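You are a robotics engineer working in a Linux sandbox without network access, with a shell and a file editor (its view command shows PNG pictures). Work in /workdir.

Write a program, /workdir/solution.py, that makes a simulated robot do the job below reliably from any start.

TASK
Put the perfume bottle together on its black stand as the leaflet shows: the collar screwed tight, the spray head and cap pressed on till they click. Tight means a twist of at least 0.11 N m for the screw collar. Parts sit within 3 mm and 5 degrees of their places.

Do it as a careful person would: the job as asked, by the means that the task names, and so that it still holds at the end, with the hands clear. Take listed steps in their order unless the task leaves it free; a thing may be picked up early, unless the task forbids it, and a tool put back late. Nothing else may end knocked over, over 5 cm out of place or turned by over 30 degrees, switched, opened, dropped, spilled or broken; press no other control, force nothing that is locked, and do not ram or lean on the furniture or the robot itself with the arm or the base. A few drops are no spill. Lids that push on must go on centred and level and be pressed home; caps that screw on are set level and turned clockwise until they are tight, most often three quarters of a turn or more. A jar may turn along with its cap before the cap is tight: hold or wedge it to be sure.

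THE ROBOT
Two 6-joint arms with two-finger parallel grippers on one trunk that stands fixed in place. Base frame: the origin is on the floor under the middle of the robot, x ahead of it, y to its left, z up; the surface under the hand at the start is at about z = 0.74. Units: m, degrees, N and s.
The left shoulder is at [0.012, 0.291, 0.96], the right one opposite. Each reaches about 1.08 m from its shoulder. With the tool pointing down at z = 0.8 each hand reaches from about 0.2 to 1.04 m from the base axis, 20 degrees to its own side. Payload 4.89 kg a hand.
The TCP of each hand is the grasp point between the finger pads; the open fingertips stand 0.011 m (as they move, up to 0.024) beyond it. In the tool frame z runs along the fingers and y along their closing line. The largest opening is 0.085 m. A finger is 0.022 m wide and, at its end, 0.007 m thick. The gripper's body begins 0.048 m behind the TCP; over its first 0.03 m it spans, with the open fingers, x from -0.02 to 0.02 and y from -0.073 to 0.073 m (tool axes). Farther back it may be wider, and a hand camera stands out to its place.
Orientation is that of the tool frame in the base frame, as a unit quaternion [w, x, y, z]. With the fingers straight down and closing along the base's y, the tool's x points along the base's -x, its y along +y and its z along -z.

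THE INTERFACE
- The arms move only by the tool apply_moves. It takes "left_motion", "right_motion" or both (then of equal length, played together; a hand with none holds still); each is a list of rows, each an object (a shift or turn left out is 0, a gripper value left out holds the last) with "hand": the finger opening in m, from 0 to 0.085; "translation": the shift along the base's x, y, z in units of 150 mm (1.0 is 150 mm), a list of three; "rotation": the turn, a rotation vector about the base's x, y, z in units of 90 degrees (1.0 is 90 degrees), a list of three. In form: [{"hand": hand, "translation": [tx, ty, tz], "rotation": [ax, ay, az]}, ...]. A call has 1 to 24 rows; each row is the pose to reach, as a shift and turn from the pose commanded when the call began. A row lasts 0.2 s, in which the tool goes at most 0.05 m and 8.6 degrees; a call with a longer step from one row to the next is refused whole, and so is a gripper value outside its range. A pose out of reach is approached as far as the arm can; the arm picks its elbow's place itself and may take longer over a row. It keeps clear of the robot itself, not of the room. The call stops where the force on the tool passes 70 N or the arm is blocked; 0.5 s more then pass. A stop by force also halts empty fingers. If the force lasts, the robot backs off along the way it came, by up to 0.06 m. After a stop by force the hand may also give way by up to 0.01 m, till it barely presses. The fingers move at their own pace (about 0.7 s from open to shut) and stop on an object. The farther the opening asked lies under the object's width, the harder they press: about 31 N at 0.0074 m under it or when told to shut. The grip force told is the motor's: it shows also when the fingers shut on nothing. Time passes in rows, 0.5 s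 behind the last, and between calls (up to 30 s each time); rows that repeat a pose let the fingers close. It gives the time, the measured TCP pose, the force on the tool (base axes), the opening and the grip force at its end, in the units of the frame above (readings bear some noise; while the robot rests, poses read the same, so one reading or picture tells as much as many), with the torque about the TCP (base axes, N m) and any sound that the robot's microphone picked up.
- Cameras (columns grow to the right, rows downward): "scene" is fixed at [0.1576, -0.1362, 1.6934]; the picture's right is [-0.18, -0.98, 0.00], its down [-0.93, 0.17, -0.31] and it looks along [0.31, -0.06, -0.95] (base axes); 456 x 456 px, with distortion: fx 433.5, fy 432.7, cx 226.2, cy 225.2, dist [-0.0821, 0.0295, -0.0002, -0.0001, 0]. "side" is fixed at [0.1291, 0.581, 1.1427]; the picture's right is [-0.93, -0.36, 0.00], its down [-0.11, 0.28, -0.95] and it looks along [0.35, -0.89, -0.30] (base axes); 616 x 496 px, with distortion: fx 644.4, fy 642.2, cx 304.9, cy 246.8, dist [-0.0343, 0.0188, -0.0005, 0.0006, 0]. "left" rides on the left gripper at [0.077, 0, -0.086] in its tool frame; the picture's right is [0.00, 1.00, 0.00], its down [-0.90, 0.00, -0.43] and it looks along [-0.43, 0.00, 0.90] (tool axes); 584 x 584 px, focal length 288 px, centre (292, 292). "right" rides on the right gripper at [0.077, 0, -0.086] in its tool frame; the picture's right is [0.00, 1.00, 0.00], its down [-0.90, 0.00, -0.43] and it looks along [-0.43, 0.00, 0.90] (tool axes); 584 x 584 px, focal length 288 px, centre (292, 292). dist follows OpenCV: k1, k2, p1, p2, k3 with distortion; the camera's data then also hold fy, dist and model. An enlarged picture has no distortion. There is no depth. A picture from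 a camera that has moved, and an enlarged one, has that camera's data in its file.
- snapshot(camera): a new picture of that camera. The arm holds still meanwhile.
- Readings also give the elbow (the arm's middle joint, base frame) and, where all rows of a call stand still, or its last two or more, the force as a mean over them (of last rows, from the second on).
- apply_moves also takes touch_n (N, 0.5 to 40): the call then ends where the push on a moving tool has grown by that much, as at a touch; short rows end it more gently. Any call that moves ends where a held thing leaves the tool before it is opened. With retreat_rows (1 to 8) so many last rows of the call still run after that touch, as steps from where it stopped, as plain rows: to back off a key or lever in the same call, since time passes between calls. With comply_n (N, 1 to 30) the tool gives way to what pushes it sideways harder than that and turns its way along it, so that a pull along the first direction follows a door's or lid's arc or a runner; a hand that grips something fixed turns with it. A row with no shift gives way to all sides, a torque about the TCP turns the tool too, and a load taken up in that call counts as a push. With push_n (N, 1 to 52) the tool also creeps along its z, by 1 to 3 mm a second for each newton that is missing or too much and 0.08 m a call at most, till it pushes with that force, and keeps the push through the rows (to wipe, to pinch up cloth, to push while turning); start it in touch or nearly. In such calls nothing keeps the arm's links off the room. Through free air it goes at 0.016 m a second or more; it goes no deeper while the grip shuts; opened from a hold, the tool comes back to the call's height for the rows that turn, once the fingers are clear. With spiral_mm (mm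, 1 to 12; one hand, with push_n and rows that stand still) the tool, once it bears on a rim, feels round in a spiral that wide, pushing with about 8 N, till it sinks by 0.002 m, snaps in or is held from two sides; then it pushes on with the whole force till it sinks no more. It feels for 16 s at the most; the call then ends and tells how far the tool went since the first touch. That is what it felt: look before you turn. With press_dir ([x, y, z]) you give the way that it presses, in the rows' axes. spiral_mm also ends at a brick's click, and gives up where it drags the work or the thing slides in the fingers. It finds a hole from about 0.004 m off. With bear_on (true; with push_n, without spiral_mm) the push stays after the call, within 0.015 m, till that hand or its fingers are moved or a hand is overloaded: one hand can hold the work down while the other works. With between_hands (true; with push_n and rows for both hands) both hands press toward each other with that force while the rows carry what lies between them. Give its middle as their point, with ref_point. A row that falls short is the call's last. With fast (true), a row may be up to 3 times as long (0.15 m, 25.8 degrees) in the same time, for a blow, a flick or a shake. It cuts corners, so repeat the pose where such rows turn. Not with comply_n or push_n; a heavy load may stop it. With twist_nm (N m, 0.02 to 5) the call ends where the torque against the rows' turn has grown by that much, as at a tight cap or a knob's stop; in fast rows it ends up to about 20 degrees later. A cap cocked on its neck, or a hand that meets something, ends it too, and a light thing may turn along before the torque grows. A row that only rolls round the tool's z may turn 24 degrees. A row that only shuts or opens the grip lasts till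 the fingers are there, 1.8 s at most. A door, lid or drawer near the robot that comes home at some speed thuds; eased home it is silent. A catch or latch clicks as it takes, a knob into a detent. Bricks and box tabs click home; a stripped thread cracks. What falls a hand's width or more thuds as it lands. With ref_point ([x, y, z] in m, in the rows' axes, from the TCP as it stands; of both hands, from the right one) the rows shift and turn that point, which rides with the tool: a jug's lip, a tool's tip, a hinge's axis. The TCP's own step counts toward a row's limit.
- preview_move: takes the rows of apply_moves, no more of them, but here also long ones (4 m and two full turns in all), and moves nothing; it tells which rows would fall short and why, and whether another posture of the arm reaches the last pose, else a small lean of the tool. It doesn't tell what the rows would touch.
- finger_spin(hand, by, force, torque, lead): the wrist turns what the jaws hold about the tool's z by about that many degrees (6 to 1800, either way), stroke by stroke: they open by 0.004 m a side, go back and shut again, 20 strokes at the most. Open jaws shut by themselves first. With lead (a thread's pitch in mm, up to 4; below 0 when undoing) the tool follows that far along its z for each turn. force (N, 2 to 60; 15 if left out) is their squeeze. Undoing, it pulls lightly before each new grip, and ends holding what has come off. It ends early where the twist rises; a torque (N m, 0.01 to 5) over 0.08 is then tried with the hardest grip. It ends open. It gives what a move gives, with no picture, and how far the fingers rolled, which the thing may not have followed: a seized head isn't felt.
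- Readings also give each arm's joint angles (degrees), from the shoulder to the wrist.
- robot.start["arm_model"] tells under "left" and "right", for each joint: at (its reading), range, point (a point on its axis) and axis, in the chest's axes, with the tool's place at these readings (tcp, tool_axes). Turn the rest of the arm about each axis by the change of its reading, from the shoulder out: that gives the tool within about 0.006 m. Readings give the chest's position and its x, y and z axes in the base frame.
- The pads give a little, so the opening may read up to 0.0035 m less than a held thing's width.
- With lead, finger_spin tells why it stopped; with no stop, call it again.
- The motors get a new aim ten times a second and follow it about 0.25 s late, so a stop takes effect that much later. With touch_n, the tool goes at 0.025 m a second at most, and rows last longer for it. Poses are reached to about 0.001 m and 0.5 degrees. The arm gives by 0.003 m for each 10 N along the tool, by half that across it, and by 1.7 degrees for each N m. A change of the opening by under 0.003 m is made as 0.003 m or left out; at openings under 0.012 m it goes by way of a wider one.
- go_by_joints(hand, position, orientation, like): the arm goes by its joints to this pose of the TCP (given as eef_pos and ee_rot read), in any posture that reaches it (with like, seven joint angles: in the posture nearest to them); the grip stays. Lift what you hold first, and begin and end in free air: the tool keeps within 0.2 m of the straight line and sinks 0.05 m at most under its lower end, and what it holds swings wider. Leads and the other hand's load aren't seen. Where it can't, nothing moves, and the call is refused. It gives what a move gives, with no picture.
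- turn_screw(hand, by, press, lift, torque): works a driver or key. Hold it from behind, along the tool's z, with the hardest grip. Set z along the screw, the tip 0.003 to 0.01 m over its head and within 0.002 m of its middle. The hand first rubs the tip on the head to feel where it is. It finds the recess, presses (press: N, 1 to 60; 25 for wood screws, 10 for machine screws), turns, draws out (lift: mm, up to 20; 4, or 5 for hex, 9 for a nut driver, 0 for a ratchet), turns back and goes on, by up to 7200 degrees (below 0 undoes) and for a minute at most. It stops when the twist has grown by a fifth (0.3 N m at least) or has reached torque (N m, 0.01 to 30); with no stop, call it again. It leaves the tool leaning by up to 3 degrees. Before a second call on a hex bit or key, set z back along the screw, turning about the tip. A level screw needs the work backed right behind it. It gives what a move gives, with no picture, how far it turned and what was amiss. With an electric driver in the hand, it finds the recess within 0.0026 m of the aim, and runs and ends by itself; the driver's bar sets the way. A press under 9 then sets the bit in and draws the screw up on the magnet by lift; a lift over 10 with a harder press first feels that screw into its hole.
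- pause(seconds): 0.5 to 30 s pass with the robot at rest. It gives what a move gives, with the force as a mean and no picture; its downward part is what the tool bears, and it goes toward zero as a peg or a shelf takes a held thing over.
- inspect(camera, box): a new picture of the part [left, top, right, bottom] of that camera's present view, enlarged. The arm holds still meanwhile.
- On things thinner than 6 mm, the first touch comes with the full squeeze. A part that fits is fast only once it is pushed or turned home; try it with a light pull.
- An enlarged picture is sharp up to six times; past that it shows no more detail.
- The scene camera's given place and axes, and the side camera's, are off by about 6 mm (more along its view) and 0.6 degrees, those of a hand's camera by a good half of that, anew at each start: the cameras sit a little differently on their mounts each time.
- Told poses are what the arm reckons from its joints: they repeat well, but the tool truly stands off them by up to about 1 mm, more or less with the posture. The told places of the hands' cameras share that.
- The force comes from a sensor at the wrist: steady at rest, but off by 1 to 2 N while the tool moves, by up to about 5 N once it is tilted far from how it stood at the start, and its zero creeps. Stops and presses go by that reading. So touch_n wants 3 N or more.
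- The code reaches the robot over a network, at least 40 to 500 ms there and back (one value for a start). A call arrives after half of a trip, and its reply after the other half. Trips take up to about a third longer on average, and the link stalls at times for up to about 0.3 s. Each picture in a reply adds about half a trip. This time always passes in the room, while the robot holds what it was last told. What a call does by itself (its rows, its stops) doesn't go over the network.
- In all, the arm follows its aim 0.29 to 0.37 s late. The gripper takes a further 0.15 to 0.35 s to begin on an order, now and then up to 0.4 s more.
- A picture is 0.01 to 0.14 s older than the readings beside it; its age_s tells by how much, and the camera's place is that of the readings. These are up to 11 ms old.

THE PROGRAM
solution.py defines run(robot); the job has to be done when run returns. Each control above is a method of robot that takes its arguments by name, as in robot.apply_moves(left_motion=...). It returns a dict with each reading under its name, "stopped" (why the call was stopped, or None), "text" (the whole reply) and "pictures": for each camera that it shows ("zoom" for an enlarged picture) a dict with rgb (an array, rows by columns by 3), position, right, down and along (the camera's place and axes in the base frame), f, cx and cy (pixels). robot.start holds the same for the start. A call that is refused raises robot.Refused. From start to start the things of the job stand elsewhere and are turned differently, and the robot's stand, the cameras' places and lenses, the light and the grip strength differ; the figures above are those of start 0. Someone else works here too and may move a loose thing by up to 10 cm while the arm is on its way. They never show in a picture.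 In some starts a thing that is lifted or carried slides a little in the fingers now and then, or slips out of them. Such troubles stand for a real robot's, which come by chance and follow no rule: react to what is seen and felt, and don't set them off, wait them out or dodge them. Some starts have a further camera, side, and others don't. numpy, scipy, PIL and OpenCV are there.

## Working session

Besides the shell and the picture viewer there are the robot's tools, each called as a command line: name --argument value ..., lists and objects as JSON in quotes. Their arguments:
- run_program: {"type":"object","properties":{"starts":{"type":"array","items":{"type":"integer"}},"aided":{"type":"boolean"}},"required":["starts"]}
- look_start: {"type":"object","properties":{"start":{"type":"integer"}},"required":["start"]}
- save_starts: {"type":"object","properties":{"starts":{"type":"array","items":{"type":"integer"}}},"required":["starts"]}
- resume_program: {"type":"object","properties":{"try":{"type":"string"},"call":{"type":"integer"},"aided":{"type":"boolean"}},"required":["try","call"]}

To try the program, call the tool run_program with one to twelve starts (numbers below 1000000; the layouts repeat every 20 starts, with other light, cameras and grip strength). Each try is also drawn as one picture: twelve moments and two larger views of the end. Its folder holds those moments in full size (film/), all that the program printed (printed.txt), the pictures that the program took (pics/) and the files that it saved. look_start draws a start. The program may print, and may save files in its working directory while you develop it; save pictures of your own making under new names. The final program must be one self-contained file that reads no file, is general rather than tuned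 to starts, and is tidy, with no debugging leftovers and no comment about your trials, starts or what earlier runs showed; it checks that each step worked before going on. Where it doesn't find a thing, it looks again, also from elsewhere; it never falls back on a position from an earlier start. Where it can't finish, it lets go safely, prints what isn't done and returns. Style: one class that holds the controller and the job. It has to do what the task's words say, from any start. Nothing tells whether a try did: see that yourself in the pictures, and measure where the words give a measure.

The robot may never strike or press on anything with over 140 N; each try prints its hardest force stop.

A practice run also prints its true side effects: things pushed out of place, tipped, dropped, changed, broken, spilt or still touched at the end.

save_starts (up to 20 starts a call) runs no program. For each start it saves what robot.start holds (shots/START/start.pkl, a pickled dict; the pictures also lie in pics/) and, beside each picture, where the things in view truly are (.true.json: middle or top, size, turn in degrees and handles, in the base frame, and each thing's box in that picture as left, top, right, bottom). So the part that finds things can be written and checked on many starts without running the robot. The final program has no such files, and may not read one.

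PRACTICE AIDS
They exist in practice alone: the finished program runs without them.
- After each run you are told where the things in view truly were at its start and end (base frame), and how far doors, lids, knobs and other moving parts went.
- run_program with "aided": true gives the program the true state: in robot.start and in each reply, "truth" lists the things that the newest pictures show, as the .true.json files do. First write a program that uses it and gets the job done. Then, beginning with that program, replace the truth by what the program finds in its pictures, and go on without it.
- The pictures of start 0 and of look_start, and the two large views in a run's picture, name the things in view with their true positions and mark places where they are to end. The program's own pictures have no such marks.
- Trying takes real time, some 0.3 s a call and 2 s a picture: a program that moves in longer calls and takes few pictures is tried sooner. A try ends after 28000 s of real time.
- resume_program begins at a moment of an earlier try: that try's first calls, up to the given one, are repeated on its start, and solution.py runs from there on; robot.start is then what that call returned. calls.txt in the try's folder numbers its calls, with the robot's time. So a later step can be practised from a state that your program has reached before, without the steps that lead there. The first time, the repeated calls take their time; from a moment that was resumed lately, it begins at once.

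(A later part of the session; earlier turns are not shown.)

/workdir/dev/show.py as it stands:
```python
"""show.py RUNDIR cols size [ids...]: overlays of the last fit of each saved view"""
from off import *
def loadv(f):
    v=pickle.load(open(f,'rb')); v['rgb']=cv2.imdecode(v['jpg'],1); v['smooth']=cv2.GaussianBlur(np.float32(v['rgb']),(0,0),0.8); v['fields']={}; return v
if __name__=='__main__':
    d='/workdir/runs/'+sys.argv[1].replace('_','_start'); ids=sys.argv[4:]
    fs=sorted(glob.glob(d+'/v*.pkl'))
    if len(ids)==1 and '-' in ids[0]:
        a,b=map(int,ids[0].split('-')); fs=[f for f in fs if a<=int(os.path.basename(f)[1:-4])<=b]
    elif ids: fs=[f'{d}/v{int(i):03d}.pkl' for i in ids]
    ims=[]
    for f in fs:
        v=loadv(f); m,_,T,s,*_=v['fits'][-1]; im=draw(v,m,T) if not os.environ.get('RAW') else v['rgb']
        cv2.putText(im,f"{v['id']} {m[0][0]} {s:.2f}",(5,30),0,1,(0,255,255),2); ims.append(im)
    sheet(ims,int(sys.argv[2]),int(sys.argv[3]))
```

run_program --starts '[0,3,5,6,7,8,9,10,11,12]' --aided true

```text
start 0: the program ran to its end; ended at 557 s after 308 calls; force stops 0; side effects: none; picture: runs/015_start0/film.png
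truly, at the start (base frame, m): perfume stand middle [0.501, -0.118, 0.75], turned -111.0 degrees; glass flask middle [0.484, 0.107, 0.788], turned -98.0 degrees; lacquer sleeve middle [0.561, 0.096, 0.774], turned -98.0 degrees; square shoulder plate middle [0.509, -0.331, 0.756], turned -104.0 degrees; neck seal middle [0.471, 0.013, 0.752], turned -98.0 degrees; pump with its dip tube middle [0.548, 0.002, 0.801], turned -98.0 degrees; neck band middle [0.408, -0.401, 0.747], turned -104.0 degrees; screw collar middle [0.432, -0.299, 0.754], turned -104.0 degrees; spray head middle [0.419, -0.352, 0.75], turned -104.0 degrees; round perfume cap middle [0.488, -0.414, 0.764], turned -104.0 degrees; bottle tray middle [0.516, 0.057, 0.787], turned -98.0 degrees; perfume leaflet middle [0.723, -0.124, 0.873], turned -90.0 degrees; trim tray middle [0.461, -0.358, 0.747], turned -104.0 degrees
truly, at the end (base frame, m): perfume stand middle [0.501, -0.118, 0.75], turned -112.0 degrees; glass flask middle [0.502, -0.118, 0.792], turned -112.0 degrees; lacquer sleeve middle [0.502, -0.118, 0.79], turned -112.0 degrees; square shoulder plate middle [0.501, -0.118, 0.822], turned -112.0 degrees; neck seal middle [0.502, -0.118, 0.836], turned -117.0 degrees; pump with its dip tube middle [0.502, -0.117, 0.809], turned -125.0 degrees; neck band middle [0.502, -0.118, 0.831], turned -111.0 degrees; screw collar middle [0.502, -0.118, 0.837], turned -117.0 degrees; spray head middle [0.502, -0.117, 0.859], turned -123.0 degrees; round perfume cap middle [0.502, -0.118, 0.855], turned -112.0 degrees; trim tray middle [0.46, -0.358, 0.747], turned -104.0 degrees; bottle tray middle [0.516, 0.057, 0.787], turned -98.0 degrees; blue lead middle [0.535, -0.776, 0.742]; blue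 plug middle [0.643, -0.752, 0.745], turned -96.0 degrees
calls 308

start 3: the program ran to its end; ended at 558 s after 251 calls; force stops 0; side effects: none; picture: runs/015_start3/film.png
truly, at the start (base frame, m): perfume stand middle [0.501, -0.076, 0.75], turned -96.0 degrees; glass flask middle [0.421, 0.177, 0.788], turned -88.0 degrees; lacquer sleeve middle [0.499, 0.179, 0.774], turned -88.0 degrees; square shoulder plate middle [0.526, -0.238, 0.756], turned -83.0 degrees; neck seal middle [0.423, 0.082, 0.752], turned -88.0 degrees; pump with its dip tube middle [0.501, 0.084, 0.801], turned -88.0 degrees; neck band middle [0.439, -0.351, 0.747], turned 2.0 degrees; screw collar middle [0.443, -0.236, 0.754], turned -83.0 degrees; spray head middle [0.45, -0.291, 0.75], turned -83.0 degrees; round perfume cap middle [0.537, -0.323, 0.764], turned -83.0 degrees; perfume leaflet middle [0.695, -0.004, 0.873], turned -90.0 degrees; bottle tray middle [0.46, 0.133, 0.787], turned -88.0 degrees; trim tray middle [0.491, -0.281, 0.747], turned -83.0 degrees
truly, at the end (base frame, m): perfume stand middle [0.501, -0.076, 0.75], turned -92.0 degrees; glass flask middle [0.501, -0.076, 0.792], turned -93.0 degrees; lacquer sleeve middle [0.501, -0.076, 0.79], turned -92.0 degrees; square shoulder plate middle [0.5, -0.076, 0.822], turned -92.0 degrees; neck seal middle [0.501, -0.077, 0.836], turned -98.0 degrees; pump with its dip tube middle [0.501, -0.076, 0.809], turned -84.0 degrees; neck band middle [0.439, -0.351, 0.747], turned 2.0 degrees; screw collar middle [0.501, -0.076, 0.837], turned -115.0 degrees; spray head middle [0.45, -0.291, 0.75], turned -83.0 degrees; round perfume cap middle [0.537, -0.323, 0.764], turned -83.0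 degrees; trim tray middle [0.491, -0.281, 0.747], turned -83.0 degrees; bottle tray middle [0.46, 0.133, 0.787], turned -88.0 degrees; perfume leaflet middle [0.695, -0.004, 0.873], turned -90.0 degrees; purple pyjama top middle [0.878, -0.442, 0.784], its own corners (two of the hem, then the upper outer ends) [[0.971, -0.428, 0.743], [0.869, -0.461, 0.742], [0.95, -0.308, 0.752], [0.951, -0.497, 0.741]], the middle of its top edge [0.766, -0.417, 0.744], 12% lying open
"solution.py", line 874, in run
    BottleAssembler(robot).assemble()
    ~~~~~~~~~~~~~~~~~~~~~~~~~~~~~~~^^
  File "solution.py", line 869, in assemble
    self.add(name)
    ~~~~~~~~^^^^^^
  File "solution.py", line 933, in g
    r=f(self,*a,**k)
  File "solution.py", line 851, in add
    raise RuntimeError(f"the {name} could not be set in place")
RuntimeError: the band could not be set in place

calls 251

start 5: the program ran to its end; ended at 581 s after 288 calls; force stops 0; side effects: none; picture: runs/015_start5/film.png
truly, at the start (base frame, m): perfume stand middle [0.611, 0.069, 0.75], turned -97.0 degrees; glass flask middle [0.541, 0.295, 0.788], turned -76.0 degrees; lacquer sleeve middle [0.616, 0.314, 0.774], turned -76.0 degrees; square shoulder plate middle [0.659, -0.107, 0.756], turned -84.0 degrees; neck seal middle [0.564, 0.203, 0.752], turned -76.0 degrees; pump with its dip tube middle [0.64, 0.222, 0.801], turned -76.0 degrees; neck band middle [0.608, -0.312, 0.743], turned -37.0 degrees; screw collar middle [0.576, -0.104, 0.754], turned -84.0 degrees; spray head middle [0.582, -0.158, 0.75], turned -84.0 degrees; round perfume cap middle [0.669, -0.192, 0.764], turned -84.0 degrees; bottle tray middle [0.589, 0.261, 0.787], turned -76.0 degrees; trim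 tray middle [0.624, -0.149, 0.747], turned -84.0 degrees; perfume leaflet middle [0.836, 0.09, 0.873], turned -86.0 degrees
truly, at the end (base frame, m): perfume stand middle [0.611, 0.07, 0.75], turned -99.0 degrees; glass flask middle [0.611, 0.07, 0.792], turned -100.0 degrees; lacquer sleeve middle [0.611, 0.07, 0.79], turned -100.0 degrees; square shoulder plate middle [0.611, 0.07, 0.822], turned -99.0 degrees; neck seal middle [0.611, 0.071, 0.836], turned -104.0 degrees; pump with its dip tube middle [0.612, 0.071, 0.809], turned -108.0 degrees; neck band middle [0.612, 0.07, 0.831], turned -52.0 degrees; screw collar middle [0.611, 0.07, 0.837], turned -106.0 degrees; spray head middle [0.612, 0.071, 0.859], turned -101.0 degrees; round perfume cap middle [0.611, 0.07, 0.855], turned -101.0 degrees; trim tray middle [0.624, -0.149, 0.747], turned -84.0 degrees; bottle tray middle [0.589, 0.261, 0.787], turned -76.0 degrees; blue lead middle [0.766, -0.55, 0.742]; perfume leaflet middle [0.836, 0.09, 0.873], turned -86.0 degrees
calls 288

start 6: the program ran to its end; ended at 512 s after 289 calls; force stops 0; side effects: none; picture: runs/015_start6/film.png
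truly, at the start (base frame, m): perfume stand middle [0.536, 0.056, 0.75], turned -66.0 degrees; glass flask middle [0.421, 0.288, 0.788], turned -80.0 degrees; lacquer sleeve middle [0.498, 0.301, 0.774], turned -80.0 degrees; square shoulder plate middle [0.555, -0.098, 0.756], turned -83.0 degrees; neck seal middle [0.437, 0.194, 0.752], turned -80.0 degrees; pump with its dip tube middle [0.514, 0.207, 0.801], turned -80.0 degrees; neck band middle [0.492, -0.303, 0.743], turned 55.0 degrees; screw collar middle [0.472, -0.096, 0.754], turned -83.0 degrees; spray head middle [0.478, -0.15, 0.75], turned -83.0 degrees; round perfume cap middle [0.565, -0.183, 0.764], turned -83.0 degrees; perfume leaflet middle [0.709, 0.2, 0.873], turned -84.0 degrees; bottle tray middle [0.466, 0.25, 0.787], turned -80.0 degrees; purple pyjama top middle [0.907, -0.301, 0.784], its own corners (two of the hem, then the upper outer ends) [[1.0, -0.284, 0.743], [0.898, -0.321, 0.742], [0.976, -0.165, 0.752], [0.981, -0.354, 0.741]], the middle of its top edge [0.795, -0.279, 0.744], 12% lying open; trim tray middle [0.519, -0.141, 0.747], turned -83.0 degrees; blue plug middle [0.747, -0.5, 0.745], turned -85.0 degrees; lit mirror middle [0.872, -0.494, 0.845], turned -85.0 degrees
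truly, at the end (base frame, m): perfume stand middle [0.537, 0.056, 0.75], turned -65.0 degrees; glass flask middle [0.537, 0.056, 0.792], turned -66.0 degrees; lacquer sleeve middle [0.537, 0.056, 0.79], turned -66.0 degrees; square shoulder plate middle [0.537, 0.056, 0.822], turned -65.0 degrees; neck seal middle [0.538, 0.056, 0.836], turned -70.0 degrees; pump with its dip tube middle [0.538, 0.056, 0.809], turned -74.0 degrees; neck band middle [0.537, 0.056, 0.831], turned 73.0 degrees; screw collar middle [0.537, 0.056, 0.837], turned -80.0 degrees; spray head middle [0.538, 0.056, 0.86], turned -64.0 degrees; round perfume cap middle [0.537, 0.056, 0.855], turned -66.0 degrees; trim tray middle [0.519, -0.141, 0.747], turned -83.0 degrees; bottle tray middle [0.466, 0.25, 0.787], turned -80.0 degrees; perfume leaflet middle [0.709, 0.2, 0.873], turned -84.0 degrees; blue lead middle [0.646, -0.544, 0.742]
calls 289

start 7: the program ran to its end; ended at 626 s after 292 calls; force stops 0; side effects: none; picture: runs/015_start7/film.png
truly, at the start (base frame, m): perfume stand middle [0.512, 0.025, 0.75], turned -114.0 degrees; glass flask middle [0.481, 0.294, 0.788], turned -83.0 degrees; lacquer sleeve middle [0.559, 0.303, 0.774], turned -83.0 degrees; square shoulder plate middle [0.566, -0.112, 0.756], turned -85.0 degrees; neck seal middle [0.492, 0.199, 0.752], turned -83.0 degrees; pump with its dip tube middle [0.57, 0.209, 0.801], turned -83.0 degrees; neck band middle [0.495, -0.212, 0.747], turned -85.0 degrees; screw collar middle [0.483, -0.108, 0.754], turned -85.0 degrees; spray head middle [0.488, -0.163, 0.75], turned -85.0 degrees; round perfume cap middle [0.574, -0.198, 0.764], turned -85.0 degrees; trim tray middle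 [0.529, -0.154, 0.747], turned -85.0 degrees; bottle tray middle [0.524, 0.253, 0.787], turned -83.0 degrees; perfume leaflet middle [0.759, 0.062, 0.873], turned -85.0 degrees; blue plug middle [0.784, -0.499, 0.745], turned -85.0 degrees; blue lead middle [0.683, -0.542, 0.742]; purple pyjama top middle [0.945, -0.3, 0.784], its own corners (two of the hem, then the upper outer ends) [[1.038, -0.284, 0.743], [0.936, -0.32, 0.742], [1.014, -0.164, 0.752], [1.019, -0.353, 0.741]], the middle of its top edge [0.832, -0.278, 0.744], 12% lying open
truly, at the end (base frame, m): perfume stand middle [0.512, 0.025, 0.75], turned -114.0 degrees; glass flask middle [0.513, 0.025, 0.792], turned -114.0 degrees; lacquer sleeve middle [0.513, 0.025, 0.79], turned -115.0 degrees; square shoulder plate middle [0.513, 0.025, 0.822], turned -115.0 degrees; neck seal middle [0.513, 0.025, 0.836], turned -120.0 degrees; pump with its dip tube middle [0.513, 0.025, 0.809], turned -164.0 degrees; neck band middle [0.513, 0.025, 0.831], turned -114.0 degrees; screw collar middle [0.513, 0.025, 0.837], turned -130.0 degrees; spray head middle [0.513, 0.025, 0.86], turned -114.0 degrees; round perfume cap middle [0.513, 0.025, 0.855], turned -115.0 degrees; bottle tray middle [0.524, 0.253, 0.787], turned -83.0 degrees; trim tray middle [0.529, -0.154, 0.747], turned -85.0 degrees; blue lead middle [0.683, -0.542, 0.742]; blue plug middle [0.784, -0.499, 0.745], turned -85.0 degrees
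calls 292

start 8: the program ran to its end; ended at 593 s after 331 calls; force stops 0; side effects: none; picture: runs/015_start8/film.png
truly, at the start (base frame, m): perfume stand middle [0.611, -0.001, 0.75], turned -58.0 degrees; glass flask middle [0.505, 0.299, 0.788], turned -86.0 degrees; lacquer sleeve middle [0.583, 0.304, 0.774], turned -86.0 degrees; square shoulder plate middle [0.617, -0.148, 0.756], turned -84.0 degrees; neck seal middle [0.511, 0.205, 0.752], turned -86.0 degrees; pump with its dip tube middle [0.589, 0.209, 0.801], turned -86.0 degrees; neck band middle [0.547, -0.249, 0.747], turned -84.0 degrees; screw collar middle [0.534, -0.144, 0.754], turned -84.0 degrees; spray head middle [0.54, -0.199, 0.75], turned -84.0 degrees; round perfume cap middle [0.626, -0.234, 0.764], turned -84.0 degrees; bottle tray middle [0.546, 0.257, 0.787], turned -86.0 degrees; trim tray middle [0.581, -0.19, 0.747], turned -84.0 degrees; perfume leaflet middle [0.79, 0.098, 0.873], turned -81.0 degrees; blue lead middle [0.744, -0.578, 0.742]; blue plug middle [0.844, -0.531, 0.745], turned -83.0 degrees; purple pyjama top middle [0.998, -0.328, 0.784], its own corners (two of the hem, then the upper outer ends) [[1.091, -0.309, 0.743], [0.99, -0.348, 0.742], [1.063, -0.19, 0.752], [1.074, -0.379, 0.741]], the middle of its top edge [0.885, -0.31, 0.744], 12% lying open
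truly, at the end (base frame, m): perfume stand middle [0.614, -0.001, 0.75], turned -66.0 degrees; glass flask middle [0.614, -0.001, 0.792], turned -66.0 degrees; lacquer sleeve middle [0.614, -0.001, 0.79], turned -66.0 degrees; square shoulder plate middle [0.614, -0.001, 0.822], turned -65.0 degrees; neck seal middle [0.614, -0.001, 0.836], turned -72.0 degrees; pump with its dip tube middle [0.615, -0.001, 0.809], turned -80.0 degrees; neck band middle [0.614, -0.001, 0.831], turned -19.0 degrees; screw collar middle [0.614, -0.001, 0.837], turned -79.0 degrees; spray head middle [0.615, -0.001, 0.859], turned -66.0 degrees; round perfume cap middle [0.614, -0.001, 0.855], turned -66.0 degrees; bottle tray middle [0.546, 0.257, 0.787], turned -86.0 degrees; trim tray middle [0.581, -0.19, 0.747], turned -84.0 degrees; perfume leaflet middle [0.79, 0.098, 0.873], turned -81.0 degrees; blue lead middle [0.744, -0.578, 0.742]; blue plug middle [0.844, -0.531, 0.745], turned -83.0 degrees
calls 331

start 9: the program ran to its end; ended at 609 s after 304 calls; force stops 0; side effects: none; picture: runs/015_start9/film.png
truly, at the start (base frame, m): perfume stand middle [0.544, 0.048, 0.75], turned -70.0 degrees; glass flask middle [0.486, 0.254, 0.788], turned -92.0 degrees; lacquer sleeve middle [0.564, 0.251, 0.774], turned -92.0 degrees; square shoulder plate middle [0.54, -0.163, 0.756], turned -97.0 degrees; neck seal middle [0.482, 0.159, 0.752], turned -92.0 degrees; pump with its dip tube middle [0.56, 0.156, 0.801], turned -92.0 degrees; neck band middle [0.448, -0.353, 0.743], turned 8.0 degrees; screw collar middle [0.46, -0.141, 0.754], turned -97.0 degrees; spray head middle [0.453, -0.196, 0.75], turned -97.0 degrees; round perfume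 cap middle [0.53, -0.248, 0.764], turned -97.0 degrees; bottle tray middle [0.522, 0.207, 0.787], turned -92.0 degrees; trim tray middle [0.496, -0.196, 0.747], turned -97.0 degrees; perfume leaflet middle [0.742, 0.016, 0.873], turned -93.0 degrees; purple pyjama top middle [0.879, -0.401, 0.784], its own corners (two of the hem, then the upper outer ends) [[0.973, -0.398, 0.743], [0.868, -0.42, 0.742], [0.967, -0.277, 0.752], [0.945, -0.465, 0.741]], the middle of its top edge [0.771, -0.364, 0.744], 12% lying open; blue plug middle [0.692, -0.575, 0.745], turned -93.0 degrees; lit mirror middle [0.816, -0.588, 0.845], turned -93.0 degrees
truly, at the end (base frame, m): perfume stand middle [0.544, 0.049, 0.75], turned -73.0 degrees; glass flask middle [0.544, 0.05, 0.792], turned -73.0 degrees; lacquer sleeve middle [0.544, 0.05, 0.79], turned -73.0 degrees; square shoulder plate middle [0.544, 0.05, 0.822], turned -73.0 degrees; neck seal middle [0.545, 0.05, 0.836], turned -79.0 degrees; pump with its dip tube middle [0.545, 0.05, 0.809], turned -86.0 degrees; neck band middle [0.545, 0.05, 0.831], turned 34.0 degrees; screw collar middle [0.544, 0.05, 0.837], turned -81.0 degrees; spray head middle [0.545, 0.05, 0.859], turned -74.0 degrees; round perfume cap middle [0.544, 0.05, 0.855], turned -74.0 degrees; trim tray middle [0.496, -0.196, 0.747], turned -97.0 degrees; bottle tray middle [0.522, 0.207, 0.787], turned -92.0 degrees; blue lead middle [0.586, -0.604, 0.742]; perfume leaflet middle [0.742, 0.016, 0.873], turned -93.0 degrees; blue plug middle [0.692, -0.575, 0.745], turned -93.0 degrees; purple pyjama top middle [0.879, -0.401, 0.784], its own corners (two of the hem, then the upper outer ends) [[0.973, -0.398, 0.743], [0.868, -0.42, 0.742], [0.967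, -0.277, 0.752], [0.945, -0.465, 0.741]], the middle of its top edge [0.771, -0.364, 0.744], 12% lying open
calls 304

start 10: the program ran to its end; ended at 518 s after 295 calls; force stops 0; side effects: none; picture: runs/015_start10/film.png
truly, at the start (base frame, m): perfume stand middle [0.586, -0.083, 0.75], turned -75.0 degrees; glass flask middle [0.513, 0.173, 0.788], turned -86.0 degrees; lacquer sleeve middle [0.591, 0.179, 0.774], turned -86.0 degrees; square shoulder plate middle [0.598, -0.234, 0.756], turned -98.0 degrees; neck seal middle [0.52, 0.078, 0.752], turned -86.0 degrees; pump with its dip tube middle [0.598, 0.084, 0.801], turned -86.0 degrees; neck band middle [0.531, -0.425, 0.743], turned -81.0 degrees; screw collar middle [0.518, -0.211, 0.754], turned -98.0 degrees; spray head middle [0.511, -0.265, 0.75], turned -98.0 degrees; round perfume cap middle [0.587, -0.319, 0.764], turned -98.0 degrees; trim tray middle [0.553, -0.266, 0.747], turned -98.0 degrees; bottle tray middle [0.554, 0.131, 0.787], turned -86.0 degrees; perfume leaflet middle [0.778, -0.007, 0.873], turned -91.0 degrees; blue lead middle [0.639, -0.672, 0.742]; blue plug middle [0.744, -0.639, 0.745], turned -91.0 degrees; purple pyjama top middle [0.924, -0.458, 0.784], its own corners (two of the hem, then the upper outer ends) [[1.018, -0.452, 0.743], [0.913, -0.477, 0.742], [1.007, -0.331, 0.752], [0.992, -0.519, 0.741]], the middle of its top edge [0.815, -0.425, 0.744], 12% lying open
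truly, at the end (base frame, m): perfume stand middle [0.587, -0.083, 0.75], turned -75.0 degrees; glass flask middle [0.587, -0.083, 0.792], turned -76.0 degrees; lacquer sleeve middle [0.587, -0.084, 0.79], turned -76.0 degrees; square shoulder plate middle [0.587, -0.083, 0.822], turned -75.0 degrees; neck seal middle [0.587, -0.084, 0.836], turned -52.0 degrees; pump with its dip tube middle [0.587, -0.083, 0.809], turned -57.0 degrees; neck band middle [0.587, -0.083, 0.831], turned -60.0 degrees; screw collar middle [0.587, -0.083, 0.837], turned -77.0 degrees; spray head middle [0.587, -0.083, 0.86], turned -77.0 degrees; round perfume cap middle [0.587, -0.083, 0.855], turned -76.0 degrees; bottle tray middle [0.554, 0.131, 0.787], turned -86.0 degrees; trim tray middle [0.553, -0.266, 0.747], turned -98.0 degrees; blue lead middle [0.639, -0.672, 0.742]; blue plug middle [0.744, -0.639, 0.745], turned -91.0 degrees; perfume leaflet middle [0.778, -0.007, 0.873], turned -91.0 degrees; blue plug middle [0.742, -0.707, 0.744], turned -91.0 degrees
calls 295

start 11: the program ran to its end; ended at 532 s after 288 calls; force stops 0; side effects: none; picture: runs/015_start11/film.png
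truly, at the start (base frame, m): perfume stand middle [0.465, 0.042, 0.75], turned -94.0 degrees; glass flask middle [0.439, 0.303, 0.788], turned -94.0 degrees; lacquer sleeve middle [0.517, 0.297, 0.774], turned -94.0 degrees; square shoulder plate middle [0.516, -0.108, 0.756], turned -92.0 degrees; neck seal middle [0.432, 0.208, 0.752], turned -94.0 degrees; pump with its dip tube middle [0.51, 0.202, 0.801], turned -94.0 degrees; neck band middle [0.417, -0.303, 0.743], turned -167.0 degrees; screw collar middle [0.434, -0.093, 0.754], turned -92.0 degrees; spray head middle [0.432, -0.148, 0.75], turned -92.0 degrees; round perfume cap middle [0.513, -0.194, 0.764], turned -92.0 degrees; trim tray middle [0.474, -0.145, 0.747], turned -92.0 degrees; bottle tray middle [0.474, 0.255, 0.787], turned -94.0 degrees; perfume leaflet middle [0.691, 0.077, 0.873], turned -91.0 degrees; purple pyjama top middle [0.854, -0.335, 0.784], its own corners (two of the hem, then the upper outer ends) [[0.948, -0.326, 0.743], [0.844, -0.355, 0.742], [0.933, -0.206, 0.752], [0.923, -0.394, 0.741]], the middle of its top edge [0.743, -0.305, 0.744], 12% lying open
truly, at the end (base frame, m): perfume stand middle [0.465, 0.043, 0.75], turned -96.0 degrees; glass flask middle [0.466, 0.043, 0.792], turned -97.0 degrees; lacquer sleeve middle [0.465, 0.043, 0.79], turned -96.0 degrees; square shoulder plate middle [0.465, 0.043, 0.822], turned -96.0 degrees; neck seal middle [0.466, 0.043, 0.836], turned -102.0 degrees; pump with its dip tube middle [0.466, 0.043, 0.809], turned -105.0 degrees; neck band middle [0.466, 0.043, 0.831], turned -171.0 degrees; screw collar middle [0.466, 0.043, 0.837], turned -106.0 degrees; spray head middle [0.466, 0.043, 0.86], turned -94.0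 degrees; round perfume cap middle [0.466, 0.043, 0.855], turned -95.0 degrees; bottle tray middle [0.474, 0.255, 0.787], turned -94.0 degrees; trim tray middle [0.474, -0.145, 0.747], turned -92.0 degrees; blue lead middle [0.574, -0.557, 0.742]; blue plug middle [0.679, -0.521, 0.745], turned -89.0 degrees; perfume leaflet middle [0.691, 0.077, 0.873], turned -91.0 degrees
calls 288

start 12: the program ran to its end; ended at 277 s after 161 calls; force stops 0; side effects: scent shoulder is still touched; picture: runs/015_start12/film.png
truly, at the start (base frame, m): perfume stand middle [0.484, 0.005, 0.75], turned -115.0 degrees; glass flask middle [0.397, 0.275, 0.788], turned -90.0 degrees; lacquer sleeve middle [0.475, 0.275, 0.774], turned -90.0 degrees; square shoulder plate middle [0.47, -0.157, 0.756], turned -103.0 degrees; neck seal middle [0.398, 0.18, 0.752], turned -90.0 degrees; pump with its dip tube middle [0.476, 0.18, 0.801], turned -90.0 degrees; neck band middle [0.387, -0.242, 0.747], turned -33.0 degrees; screw collar middle [0.392, -0.127, 0.754], turned -103.0 degrees; spray head middle [0.38, -0.181, 0.75], turned -103.0 degrees; round perfume cap middle [0.451, -0.241, 0.764], turned -103.0 degrees; purple pyjama top middle [0.818, -0.382, 0.784], its own corners (two of the hem, then the upper outer ends) [[0.912, -0.373, 0.743], [0.808, -0.401, 0.742], [0.898, -0.253, 0.752], [0.887, -0.441, 0.741]], the middle of its top edge [0.708, -0.35, 0.744], 12% lying open; perfume leaflet middle [0.662, 0.028, 0.873], turned -90.0 degrees; trim tray middle [0.423, -0.185, 0.747], turned -103.0 degrees; bottle tray middle [0.436, 0.23, 0.787], turned -90.0 degrees; lit mirror middle [0.766, -0.571, 0.845], turned -90.0 degrees; blue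 plug middle [0.641, -0.566, 0.745], turned -90.0 degrees
truly, at the end (base frame, m): perfume stand middle [0.451, 0.056, 0.75], turned -115.0 degrees; glass flask middle [0.451, 0.056, 0.792], turned -115.0 degrees; lacquer sleeve middle [0.451, 0.055, 0.79], turned -115.0 degrees; square shoulder plate middle [0.446, 0.057, 0.862], turned -25.0 degrees; neck seal middle [0.398, 0.18, 0.752], turned -90.0 degrees; pump with its dip tube middle [0.476, 0.18, 0.801], turned -90.0 degrees; neck band middle [0.387, -0.242, 0.747], turned -33.0 degrees; screw collar middle [0.392, -0.127, 0.754], turned -103.0 degrees; spray head middle [0.381, -0.181, 0.75], turned -103.0 degrees; round perfume cap middle [0.451, -0.241, 0.764], turned -103.0 degrees; perfume leaflet middle [0.662, 0.028, 0.873], turned -90.0 degrees; bottle tray middle [0.436, 0.23, 0.787], turned -90.0 degrees; trim tray middle [0.423, -0.185, 0.747], turned -103.0 degrees
 "solution.py", line 869, in assemble
    self.add(name)
    ~~~~~~~~^^^^^^
  File "solution.py", line 933, in g
    r=f(self,*a,**k)
  File "solution.py", line 844, in add
    self.put(name)
    ~~~~~~~~^^^^^^
  File "solution.py", line 933, in g
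    r=f(self,*a,**k)
  File "solution.py", line 798, in put
    raise RuntimeError(f"the {name} does not go on")
RuntimeError: the plate does not go on

calls 161
```

```bash
cd /workdir/dev; ./sm 015
```

```text
015_start0 308 cal0.32 cal0.38 turn1063 tq[0.15, 0.17, 0.18] slid:head(x-0.4 z0.3 r2.4)#255 head-click cap-click
015_start3 251 cal0.26 cal0.27 gap:collar7.1#151 turn1051 tq[0.17, 0.18, 0.2] pick:band:False#211 pick:band:False#219 pick:band:False#227 pick:band:False#235 pick:band:False#243 pick:band:False#251 (f"the {name} could not be set in place") RuntimeError: the band could not be set in place
015_start5 288 cal0.22 cal0.26 turn1060 tq[0.18, 0.21, 0.23] gap:head-1.5#243 head-click cap-click
015_start6 289 cal0.37 cal0.31 gap:collar7.2#151 turn1058 tq[0.18, 0.2, 0.21] head-click cap-click
015_start7 292 cal0.31 cal0.29 slid:plate(x0.2 z-3.6 r-0.7)#82 gap:pump-1.2#129 turn1055 tq[0.18, 0.19, 0.23] gap:head-1.1#246 head-click cap-click
015_start8 331 cal1.22 cal1.14 cal1.2 cal0.46 cal0.5 gap:flask8.8#79 gap:collar7.6#191 turn1053 tq[0.21, 0.21, 0.24] gap:band17.5#259 head-click gap:cap9.0#315 cap-click
015_start9 304 cal0.4 cal0.39 turn1059 tq[0.2, 0.2, 0.21] head-click cap-click
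015_start10 295 cal0.44 cal0.43 slid:flask(x-0.0 z-1.9 r0.2)#38 gap:plate3.7#84 gap:plate3.5#85 gap:pump-1.1#131 gap:collar9.6#153 turn1055 tq[0.18, 0.19, 0.19] head-click cap-click
015_start11 288 cal0.17 cal0.2 turn1069 tq[0.19, 0.19, 0.22] head-click cap-click
015_start12 161 cal0.34 cal0.34 THUD#86 [#86 stopped in row 5 (right hand): the held thing left the tool; the commanded pose is now the] measure_load:right:False#88 NOCHECK:plate#98 slid:plate(x0.8 z-4.8 r-0.9)#115 gap:plate11.7#122 gap:plate11.3#123 gap:plate11.4#131 gap:plate11.3#132 gap:plate11.6#140 gap:plate11.1#141 gap:plate11.6#149 gap:plate11.4#150 gap:plate11.3#158 gap:plate10.8#159 ut raise RuntimeError(f"the {name} does not go on") RuntimeError: the plate does not go on
```

```bash
cd /workdir/dev; ./lg 015_12 80 92 260| grep -v "^ *match"; echo ...; ./lg 015_12 99 123 200 | grep -v "^ *match"; echo; ./lg 015_3 204 211 200| grep -v "^ *match"; echo;  ./lg 015_8 0 52 200 | grep -E "MOUNT|fit stand|TRUE"
```

```text
#80 ap r n2 t143.9 [469.4 -157.1 51.9] [0. 0. -12.6] F [0.7, 0.3, 0.5] Mz 0.0 o 59.2 0  
#81 ap r n1 t145.5 [468.7 -156.4 32.7] [0. 0. -12.6] F [0.5, 0.4, 0.5] Mz -0.01 o 59.2 0 touch_n=5 
#82 ap r n1 t146.8 [469.6 -156.7 33. ] [0. 0. -12.6] F [0.8, 0.6, 0.1] Mz 0.0 o 53.2 0  
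#83 ap r n1 t148.8 [469.6 -156.8 33.1] [0. 0. -12.6] F [0.6, 0.3, -0.1] Mz 0.01 o 49.6 35  
#84 inspect right 
 fit plate 1 0.73 [469.58 -156.8 11.15] [0.1 1. -12.6]
>> measure_load right True plate [-0.02 -0. -21.95] [0. 1. 0.1]
#85 ap r n3 t150.6 [469.4 -156.9 42.7] [0. 0. -12.6] F [0.7, 0.3, -0.1] Mz -0.02 o 49.6 35  
TRUE plate(470,-157,21,32,-103,0)
>> pick plate True 
#86 ap r n5 t152.3 [469.4 -156.9 153.9] [0.1 -0.1 -12.6] F [0.5, 0.7, -0.1] Mz -0.03 o 33.5 1  heard: thud | stopped in row 5 (right hand): the held thing left the tool; the commanded pose is now the measured one
TRUE plate(505,-169,4,54,-94,109)
#87 ap r n7 t154.5 [479.4 43.3 137.4] [-0.2 -0.8 -24.7] F [0.5, 0.9, 0.3] Mz 0.01 o 0.0 29  
TRUE plate(523,-177,0,30,-103,156)
#88 inspect right 
>> measure_load right False plate [-0.02 -0. -21.95] [0. 1. 0.1]
>> put plate None 
#89 ap r n1 t156.3 [479.4 43.1 137.5] [-0.1 -0.8 -24.7] F [0.6, 0.8, 0.5] Mz 0.0 o 10.0 0  
#90 ap r n3 t157.7 [479.7 43.2 156.2] [-0.1 -0.8 -24.7] F [1.1, -0.2, -0.1] Mz -0.03 o 10.0 0  
#91 ap r n4 t159.3 [424. 68.5 127.6] [0.1 0.1 -24.7] F [0.7, 0.3, 1.2] Mz -0.01 o 85.3 0  
#92 inspect right 
...
#99 ap r n4 t169.4 [410. 75.1 220.3] [0.1 0.1 -24.7] F [1.3, -0.2, 0.0] Mz -0.04 o 85.3 0  
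#100 ap r n8 t171.8 [452.1 -184.9 220.1] [-0.2 -0.2 0.1] F [0.7, 1.0, -0.8] Mz 0.0 o 85.3 0  
#101 inspect right 
#102 ap r n19 t178.8 [521.8 -176.9 61.7] [-0.1 -0.1 -103.1] F [0.8, 0.8, 0.2] Mz 0.0 o 85.3 0  
#103 inspect right 
#104 ap r n6 t181.2 [521.7 -177.1 219.7] [-0. -0.1 -103.1] F [1.3, 0.5, -0.3] Mz -0.01 o 85.3 0  
#105 ap r n16 t185.1 [452.7 -354.8 220.1] [0.1 -0.2 0. ] F [0.6, -0.5, -0.4] Mz -0.01 o 85.3 0  
#106 inspect right 
#107 ap r n6 t189.3 [452.8 -185.1 220.4] [0.1 -0.2 0. ] F [1.3, 0.5, -0.3] Mz -0.01 o 85.3 0  
#108 inspect right 
#109 ap r n19 t196.2 [522.2 -177.1 61.7] [-0. 0.1 -103.6] F [1.3, 0.8, 0.8] Mz -0.01 o 85.3 0  
#110 inspect right 
>> find plate [521.95 -181.65 -0. ] [0. -0. -12.5] true (523, -177, 0, 30, -103, 156)
#111 ap r n2 t197.8 [521.7 -181.9 40.7] [0.1 0.3 -102.6] F [0.5, -0.1, 0.4] Mz 0.0 o 59.2 0  
#112 ap r n1 t199.3 [522.2 -181.6 22.7] [-0. 0.3 -102.6] F [0.8, 0.2, 2.8] Mz 0.01 o 59.6 1 touch_n=5 
TRUE plate(523,-177,0,30,-103,157)
#113 ap r n1 t200.7 [521.6 -181. 23.6] [-0.4 0.7 -102.6] F [-1.6, 0.7, 7.0] Mz -0.01 o 53.2 3  
#114 ap r n1 t202.7 [521. -180.9 24.6] [-0.5 0.5 -102.6] F [-2.8, 1.0, 9.6] Mz -0.04 o 49.2 36  
TRUE plate(522,-177,0,31,-103,155)
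#115 inspect right 
 fit plate 1 0.26 [520.74 -181.14 0.27] [-0.3 0.8 -102.8]
>> measure_load right True plate [0.77 0.73 -26.76] [-0. 0.1 0.1]
#116 ap r n2 t205.1 [522.4 -181.5 31.6] [-0.1 -0. -102.6] F [1.0, 0.0, -0.7] Mz -0.02 o 49.2 36  
TRUE plate(524,-177,7,38,-103,155)
>> pick plate True 
#117 ap r n5 t206.9 [521.9 -181.7 158.9] [-0.3 0.1 -102.6] F [0.9, -0.2, -0.2] Mz -0.02 o 49.2 36  
TRUE plate(523,-177,135,165,-103,155)
#118 ap r n13 t210.3 [478.7 41.6 141.5] [-0.1 -0.3 -24.8] F [1.1, -0.6, -0.7] Mz -0.01 o 49.2 36  
TRUE plate(475,44,117,148,-25,155)
#119 inspect right 
#120 inspect right 
 fit plate 1 0.36 [479.99 41.81 114.6 ] [-0.2 -0.4 -24.7]
>> measure_load right True plate [0.91 0.75 -26.9 ] [-0.1 -0.1 0.2]
 fit flask 3 0.72 [450.99 55.59 8.3 ] [0. 0. -24.7]
#121 ap r n3 t213.4 [449.8 55.5 132.3] [-0.1 0.2 -24.8] F [0.8, -0.7, -0.5] Mz -0.01 o 49.2 35  
TRUE plate(446,57,108,139,-25,155)
#122 ap r n17 t216.4 [450.6 55.6 115.1] [0.2 0. -24.8] F [0.9, 0.8, 1.2] Mz -0.01 o 49.2 35 touch_n=6 stopped in row 12 (right hand): TOUCH
TRUE plate(447,58,91,121,-25,156)
GAP plate 11.7 [0.7 0.3]
#123 ap r n4 t218.0 [450.8 56.5 114.7] [0.2 -0.1 -25. ] F [1.7, 2.3, 8.3] Mz 0.01 o 49.2 36 push_n=8 
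TRUE plate(447,59,91,121,-25,156)
GAP plate 11.3 [0.9 1.2]

#204 ap r n4 t459.5 [469.6 -76.6 219.1] [-0.1 0. 0.5] F [0.4, 0.3, 0.8] Mz -0.01 o 84.8 0  
#205 ap r n7 t462.0 [520.4 -280.9 219.5] [-0.1 0. 0.5] F [1.1, 0.6, 1.1] Mz 0.0 o 84.8 0  
#206 inspect right 
#207 ap r n8 t465.8 [437.9 -351.6 50.2] [0. 0.3 7.7] F [0.7, 0.3, 0.8] Mz 0.0 o 84.8 0  
#208 inspect right 
>> find band [438.36 -350.44 4. ] [0. -0. -0.] true (439, -351, 4, 11, 2, 0)
#209 ap r n2 t468.7 [438.2 -350.2 40.8] [0. 0.3 7.7] F [0.9, 0.0, 1.6] Mz 0.01 o 46.1 0  
#210 ap r n1 t470.2 [438.4 -350. 34.6] [-0.2 0.3 7.7] F [1.3, 1.3, 2.1] Mz 0.02 o 46.1 0 touch_n=5 stopped in row 1 (right hand): TOUCH
#211 ap r n1 t471.9 [438.3 -350.1 34.6] [-0.1 0.3 7.7] F [1.4, 0.4, 0.7] Mz 0.01 o 54.7 0  
>> pick band False 

TRUE stand(611,-1,0,20,-58,0) flask(505,299,4,93,-86,0) sleeve(583,304,4,64,-86,0) plate(617,-148,11,22,-84,0) seal(511,205,7,18,-86,0) pump(589,209,10,112,-86,0) band(547,-249,4,11,-84,0) collar(534,
 fit stand 1 0.75 [615.6 0.6 -5.07] [0.6 0.5 31.9]
MOUNT 1 [-0.01 2.04 -4.29] [-0.4 -0.2 -0.1] 0.07
 fit stand 1 0.66 [617.24 0.27 -0.39] [-0.6 0.3 31.5]
MOUNT 2 [-0.01 2.27 -4.77] [-0.3 0.1 0.3] 0.31
 fit stand 1 0.61 [611.21 5.75 0.17] [0. 0.5 31.6]
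MOUNT 3 [-1.35 -3.37 -7.39] [-0.3 -0. 0.4] 0.31
 fit stand 1 0.73 [611.04 -0.83 -0.54] [0. 0.2 31.3]
MOUNT 4 [-1.61 -3.51 -7.56] [-0.4 0. 0.3] 0.32
 fit stand 1 0.56 [612.85 -0.79 -3.38] [-0. -0. 31.4]
MOUNT 5 [-0.92 -3.15 -8.58] [-0.3 -0.2 0.6] 1.22
 fit stand 1 0.75 [610.27 -0.36 1.39] [0.4 0.7 31.1]
MOUNT 1 [-0.01 2.1 -4.42] [-0.6 -0. -0. ] 0.1
 fit stand 1 0.66 [617.69 0.98 -0.04] [-0.3 0.2 31.4]
MOUNT 2 [-0.01 2.36 -4.98] [-0.3 0.1 0.2] 0.29
 fit stand 1 0.61 [611.27 5.37 0.01] [-0.1 0.5 31.7]
MOUNT 3 [-1.62 -2.97 -7.51] [-0.3 -0. 0.3] 0.36
 fit stand 1 0.71 [611.09 -1. -0.23] [-0.1 0.3 31.3]
MOUNT 4 [-1.96 -3.04 -7.62] [-0.3 0.1 0.1] 0.35
 fit stand 1 0.57 [612.9 -0.73 -3.13] [0. 0. 31.6]
MOUNT 5 [-1.78 -2.81 -8.53] [-0.3 0. 0.2] 1.14
 fit stand 1 0.75 [610.68 -0.58 1.41] [0.4 0.7 31.6]
MOUNT 1 [-0.01 2.14 -4.51] [-0.6 -0.1 -0. ] 0.1
 fit stand 1 0.65 [617.58 0.9 0.33] [-0.3 0.2 31.5]
MOUNT 2 [-0.01 2.31 -4.87] [-0.2 0.1 0.2] 0.27
 fit stand 1 0.61 [611.34 5.5 -0.11] [-0. 0.6 31.6]
MOUNT 3 [-1.23 -3.05 -7.45] [-0.3 -0.1 0.3] 0.31
 fit stand 1 0.71 [610.95 -1.02 -0.52] [-0. 0.3 31.3]
MOUNT 4 [-1.72 -3.28 -7.67] [-0.3 0.1 0. ] 0.33
 fit stand 1 0.54 [612.97 -0.66 -3.23] [-0. -0. 31.6]
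MOUNT 5 [-1.39 -3.13 -8.62] [-0.3 -0. 0.2] 1.2
 fit stand 1 0.76 [610.27 -0.37 1.51] [0.4 0.7 31.7]
MOUNT 1 [-0.02 2.07 -4.38] [-0.6 -0.1 -0. ] 0.11
 fit stand 1 0.66 [617.74 0.95 -0.13] [-0.5 0.2 31.5]
MOUNT 2 [-0.02 2.34 -4.95] [-0.3 0.1 0.1] 0.28
 fit stand 1 0.6 [611.06 5.83 0.28] [0. 0.5 31.6]
MOUNT 3 [-1.42 -3.22 -7.47] [-0.3 -0.1 0.3] 0.28
 fit stand 1 0.74 [611. -0.89 -0.49] [0.1 0.2 31.3]
MOUNT 4 [-1.78 -3.45 -7.67] [-0.4 0. 0.1] 0.28
 fit stand 1 0.55 [610.25 -0.99 0.79] [0. 1. 31.8]
MOUNT 5 [-1.07 -3.58 -7.54] [-0.4 -0.2 0.4] 0.46
```

```bash
cd /workdir/dev; ls ../runs/015_start8/v0[0-4]* | head -12 | tr '\n' ' '; python show.py 015_8 3 584 3-14
```

```text
../runs/015_start8/v000.pkl ../runs/015_start8/v003.pkl ../runs/015_start8/v005.pkl ../runs/015_start8/v007.pkl ../runs/015_start8/v009.pkl ../runs/015_start8/v011.pkl ../runs/015_start8/v014.pkl ../runs/015_start8/v016.pkl ../runs/015_start8/v018.pkl ../runs/015_start8/v020.pkl ../runs/015_start8/v022.pkl ../runs/015_start8/v024.pkl 
```

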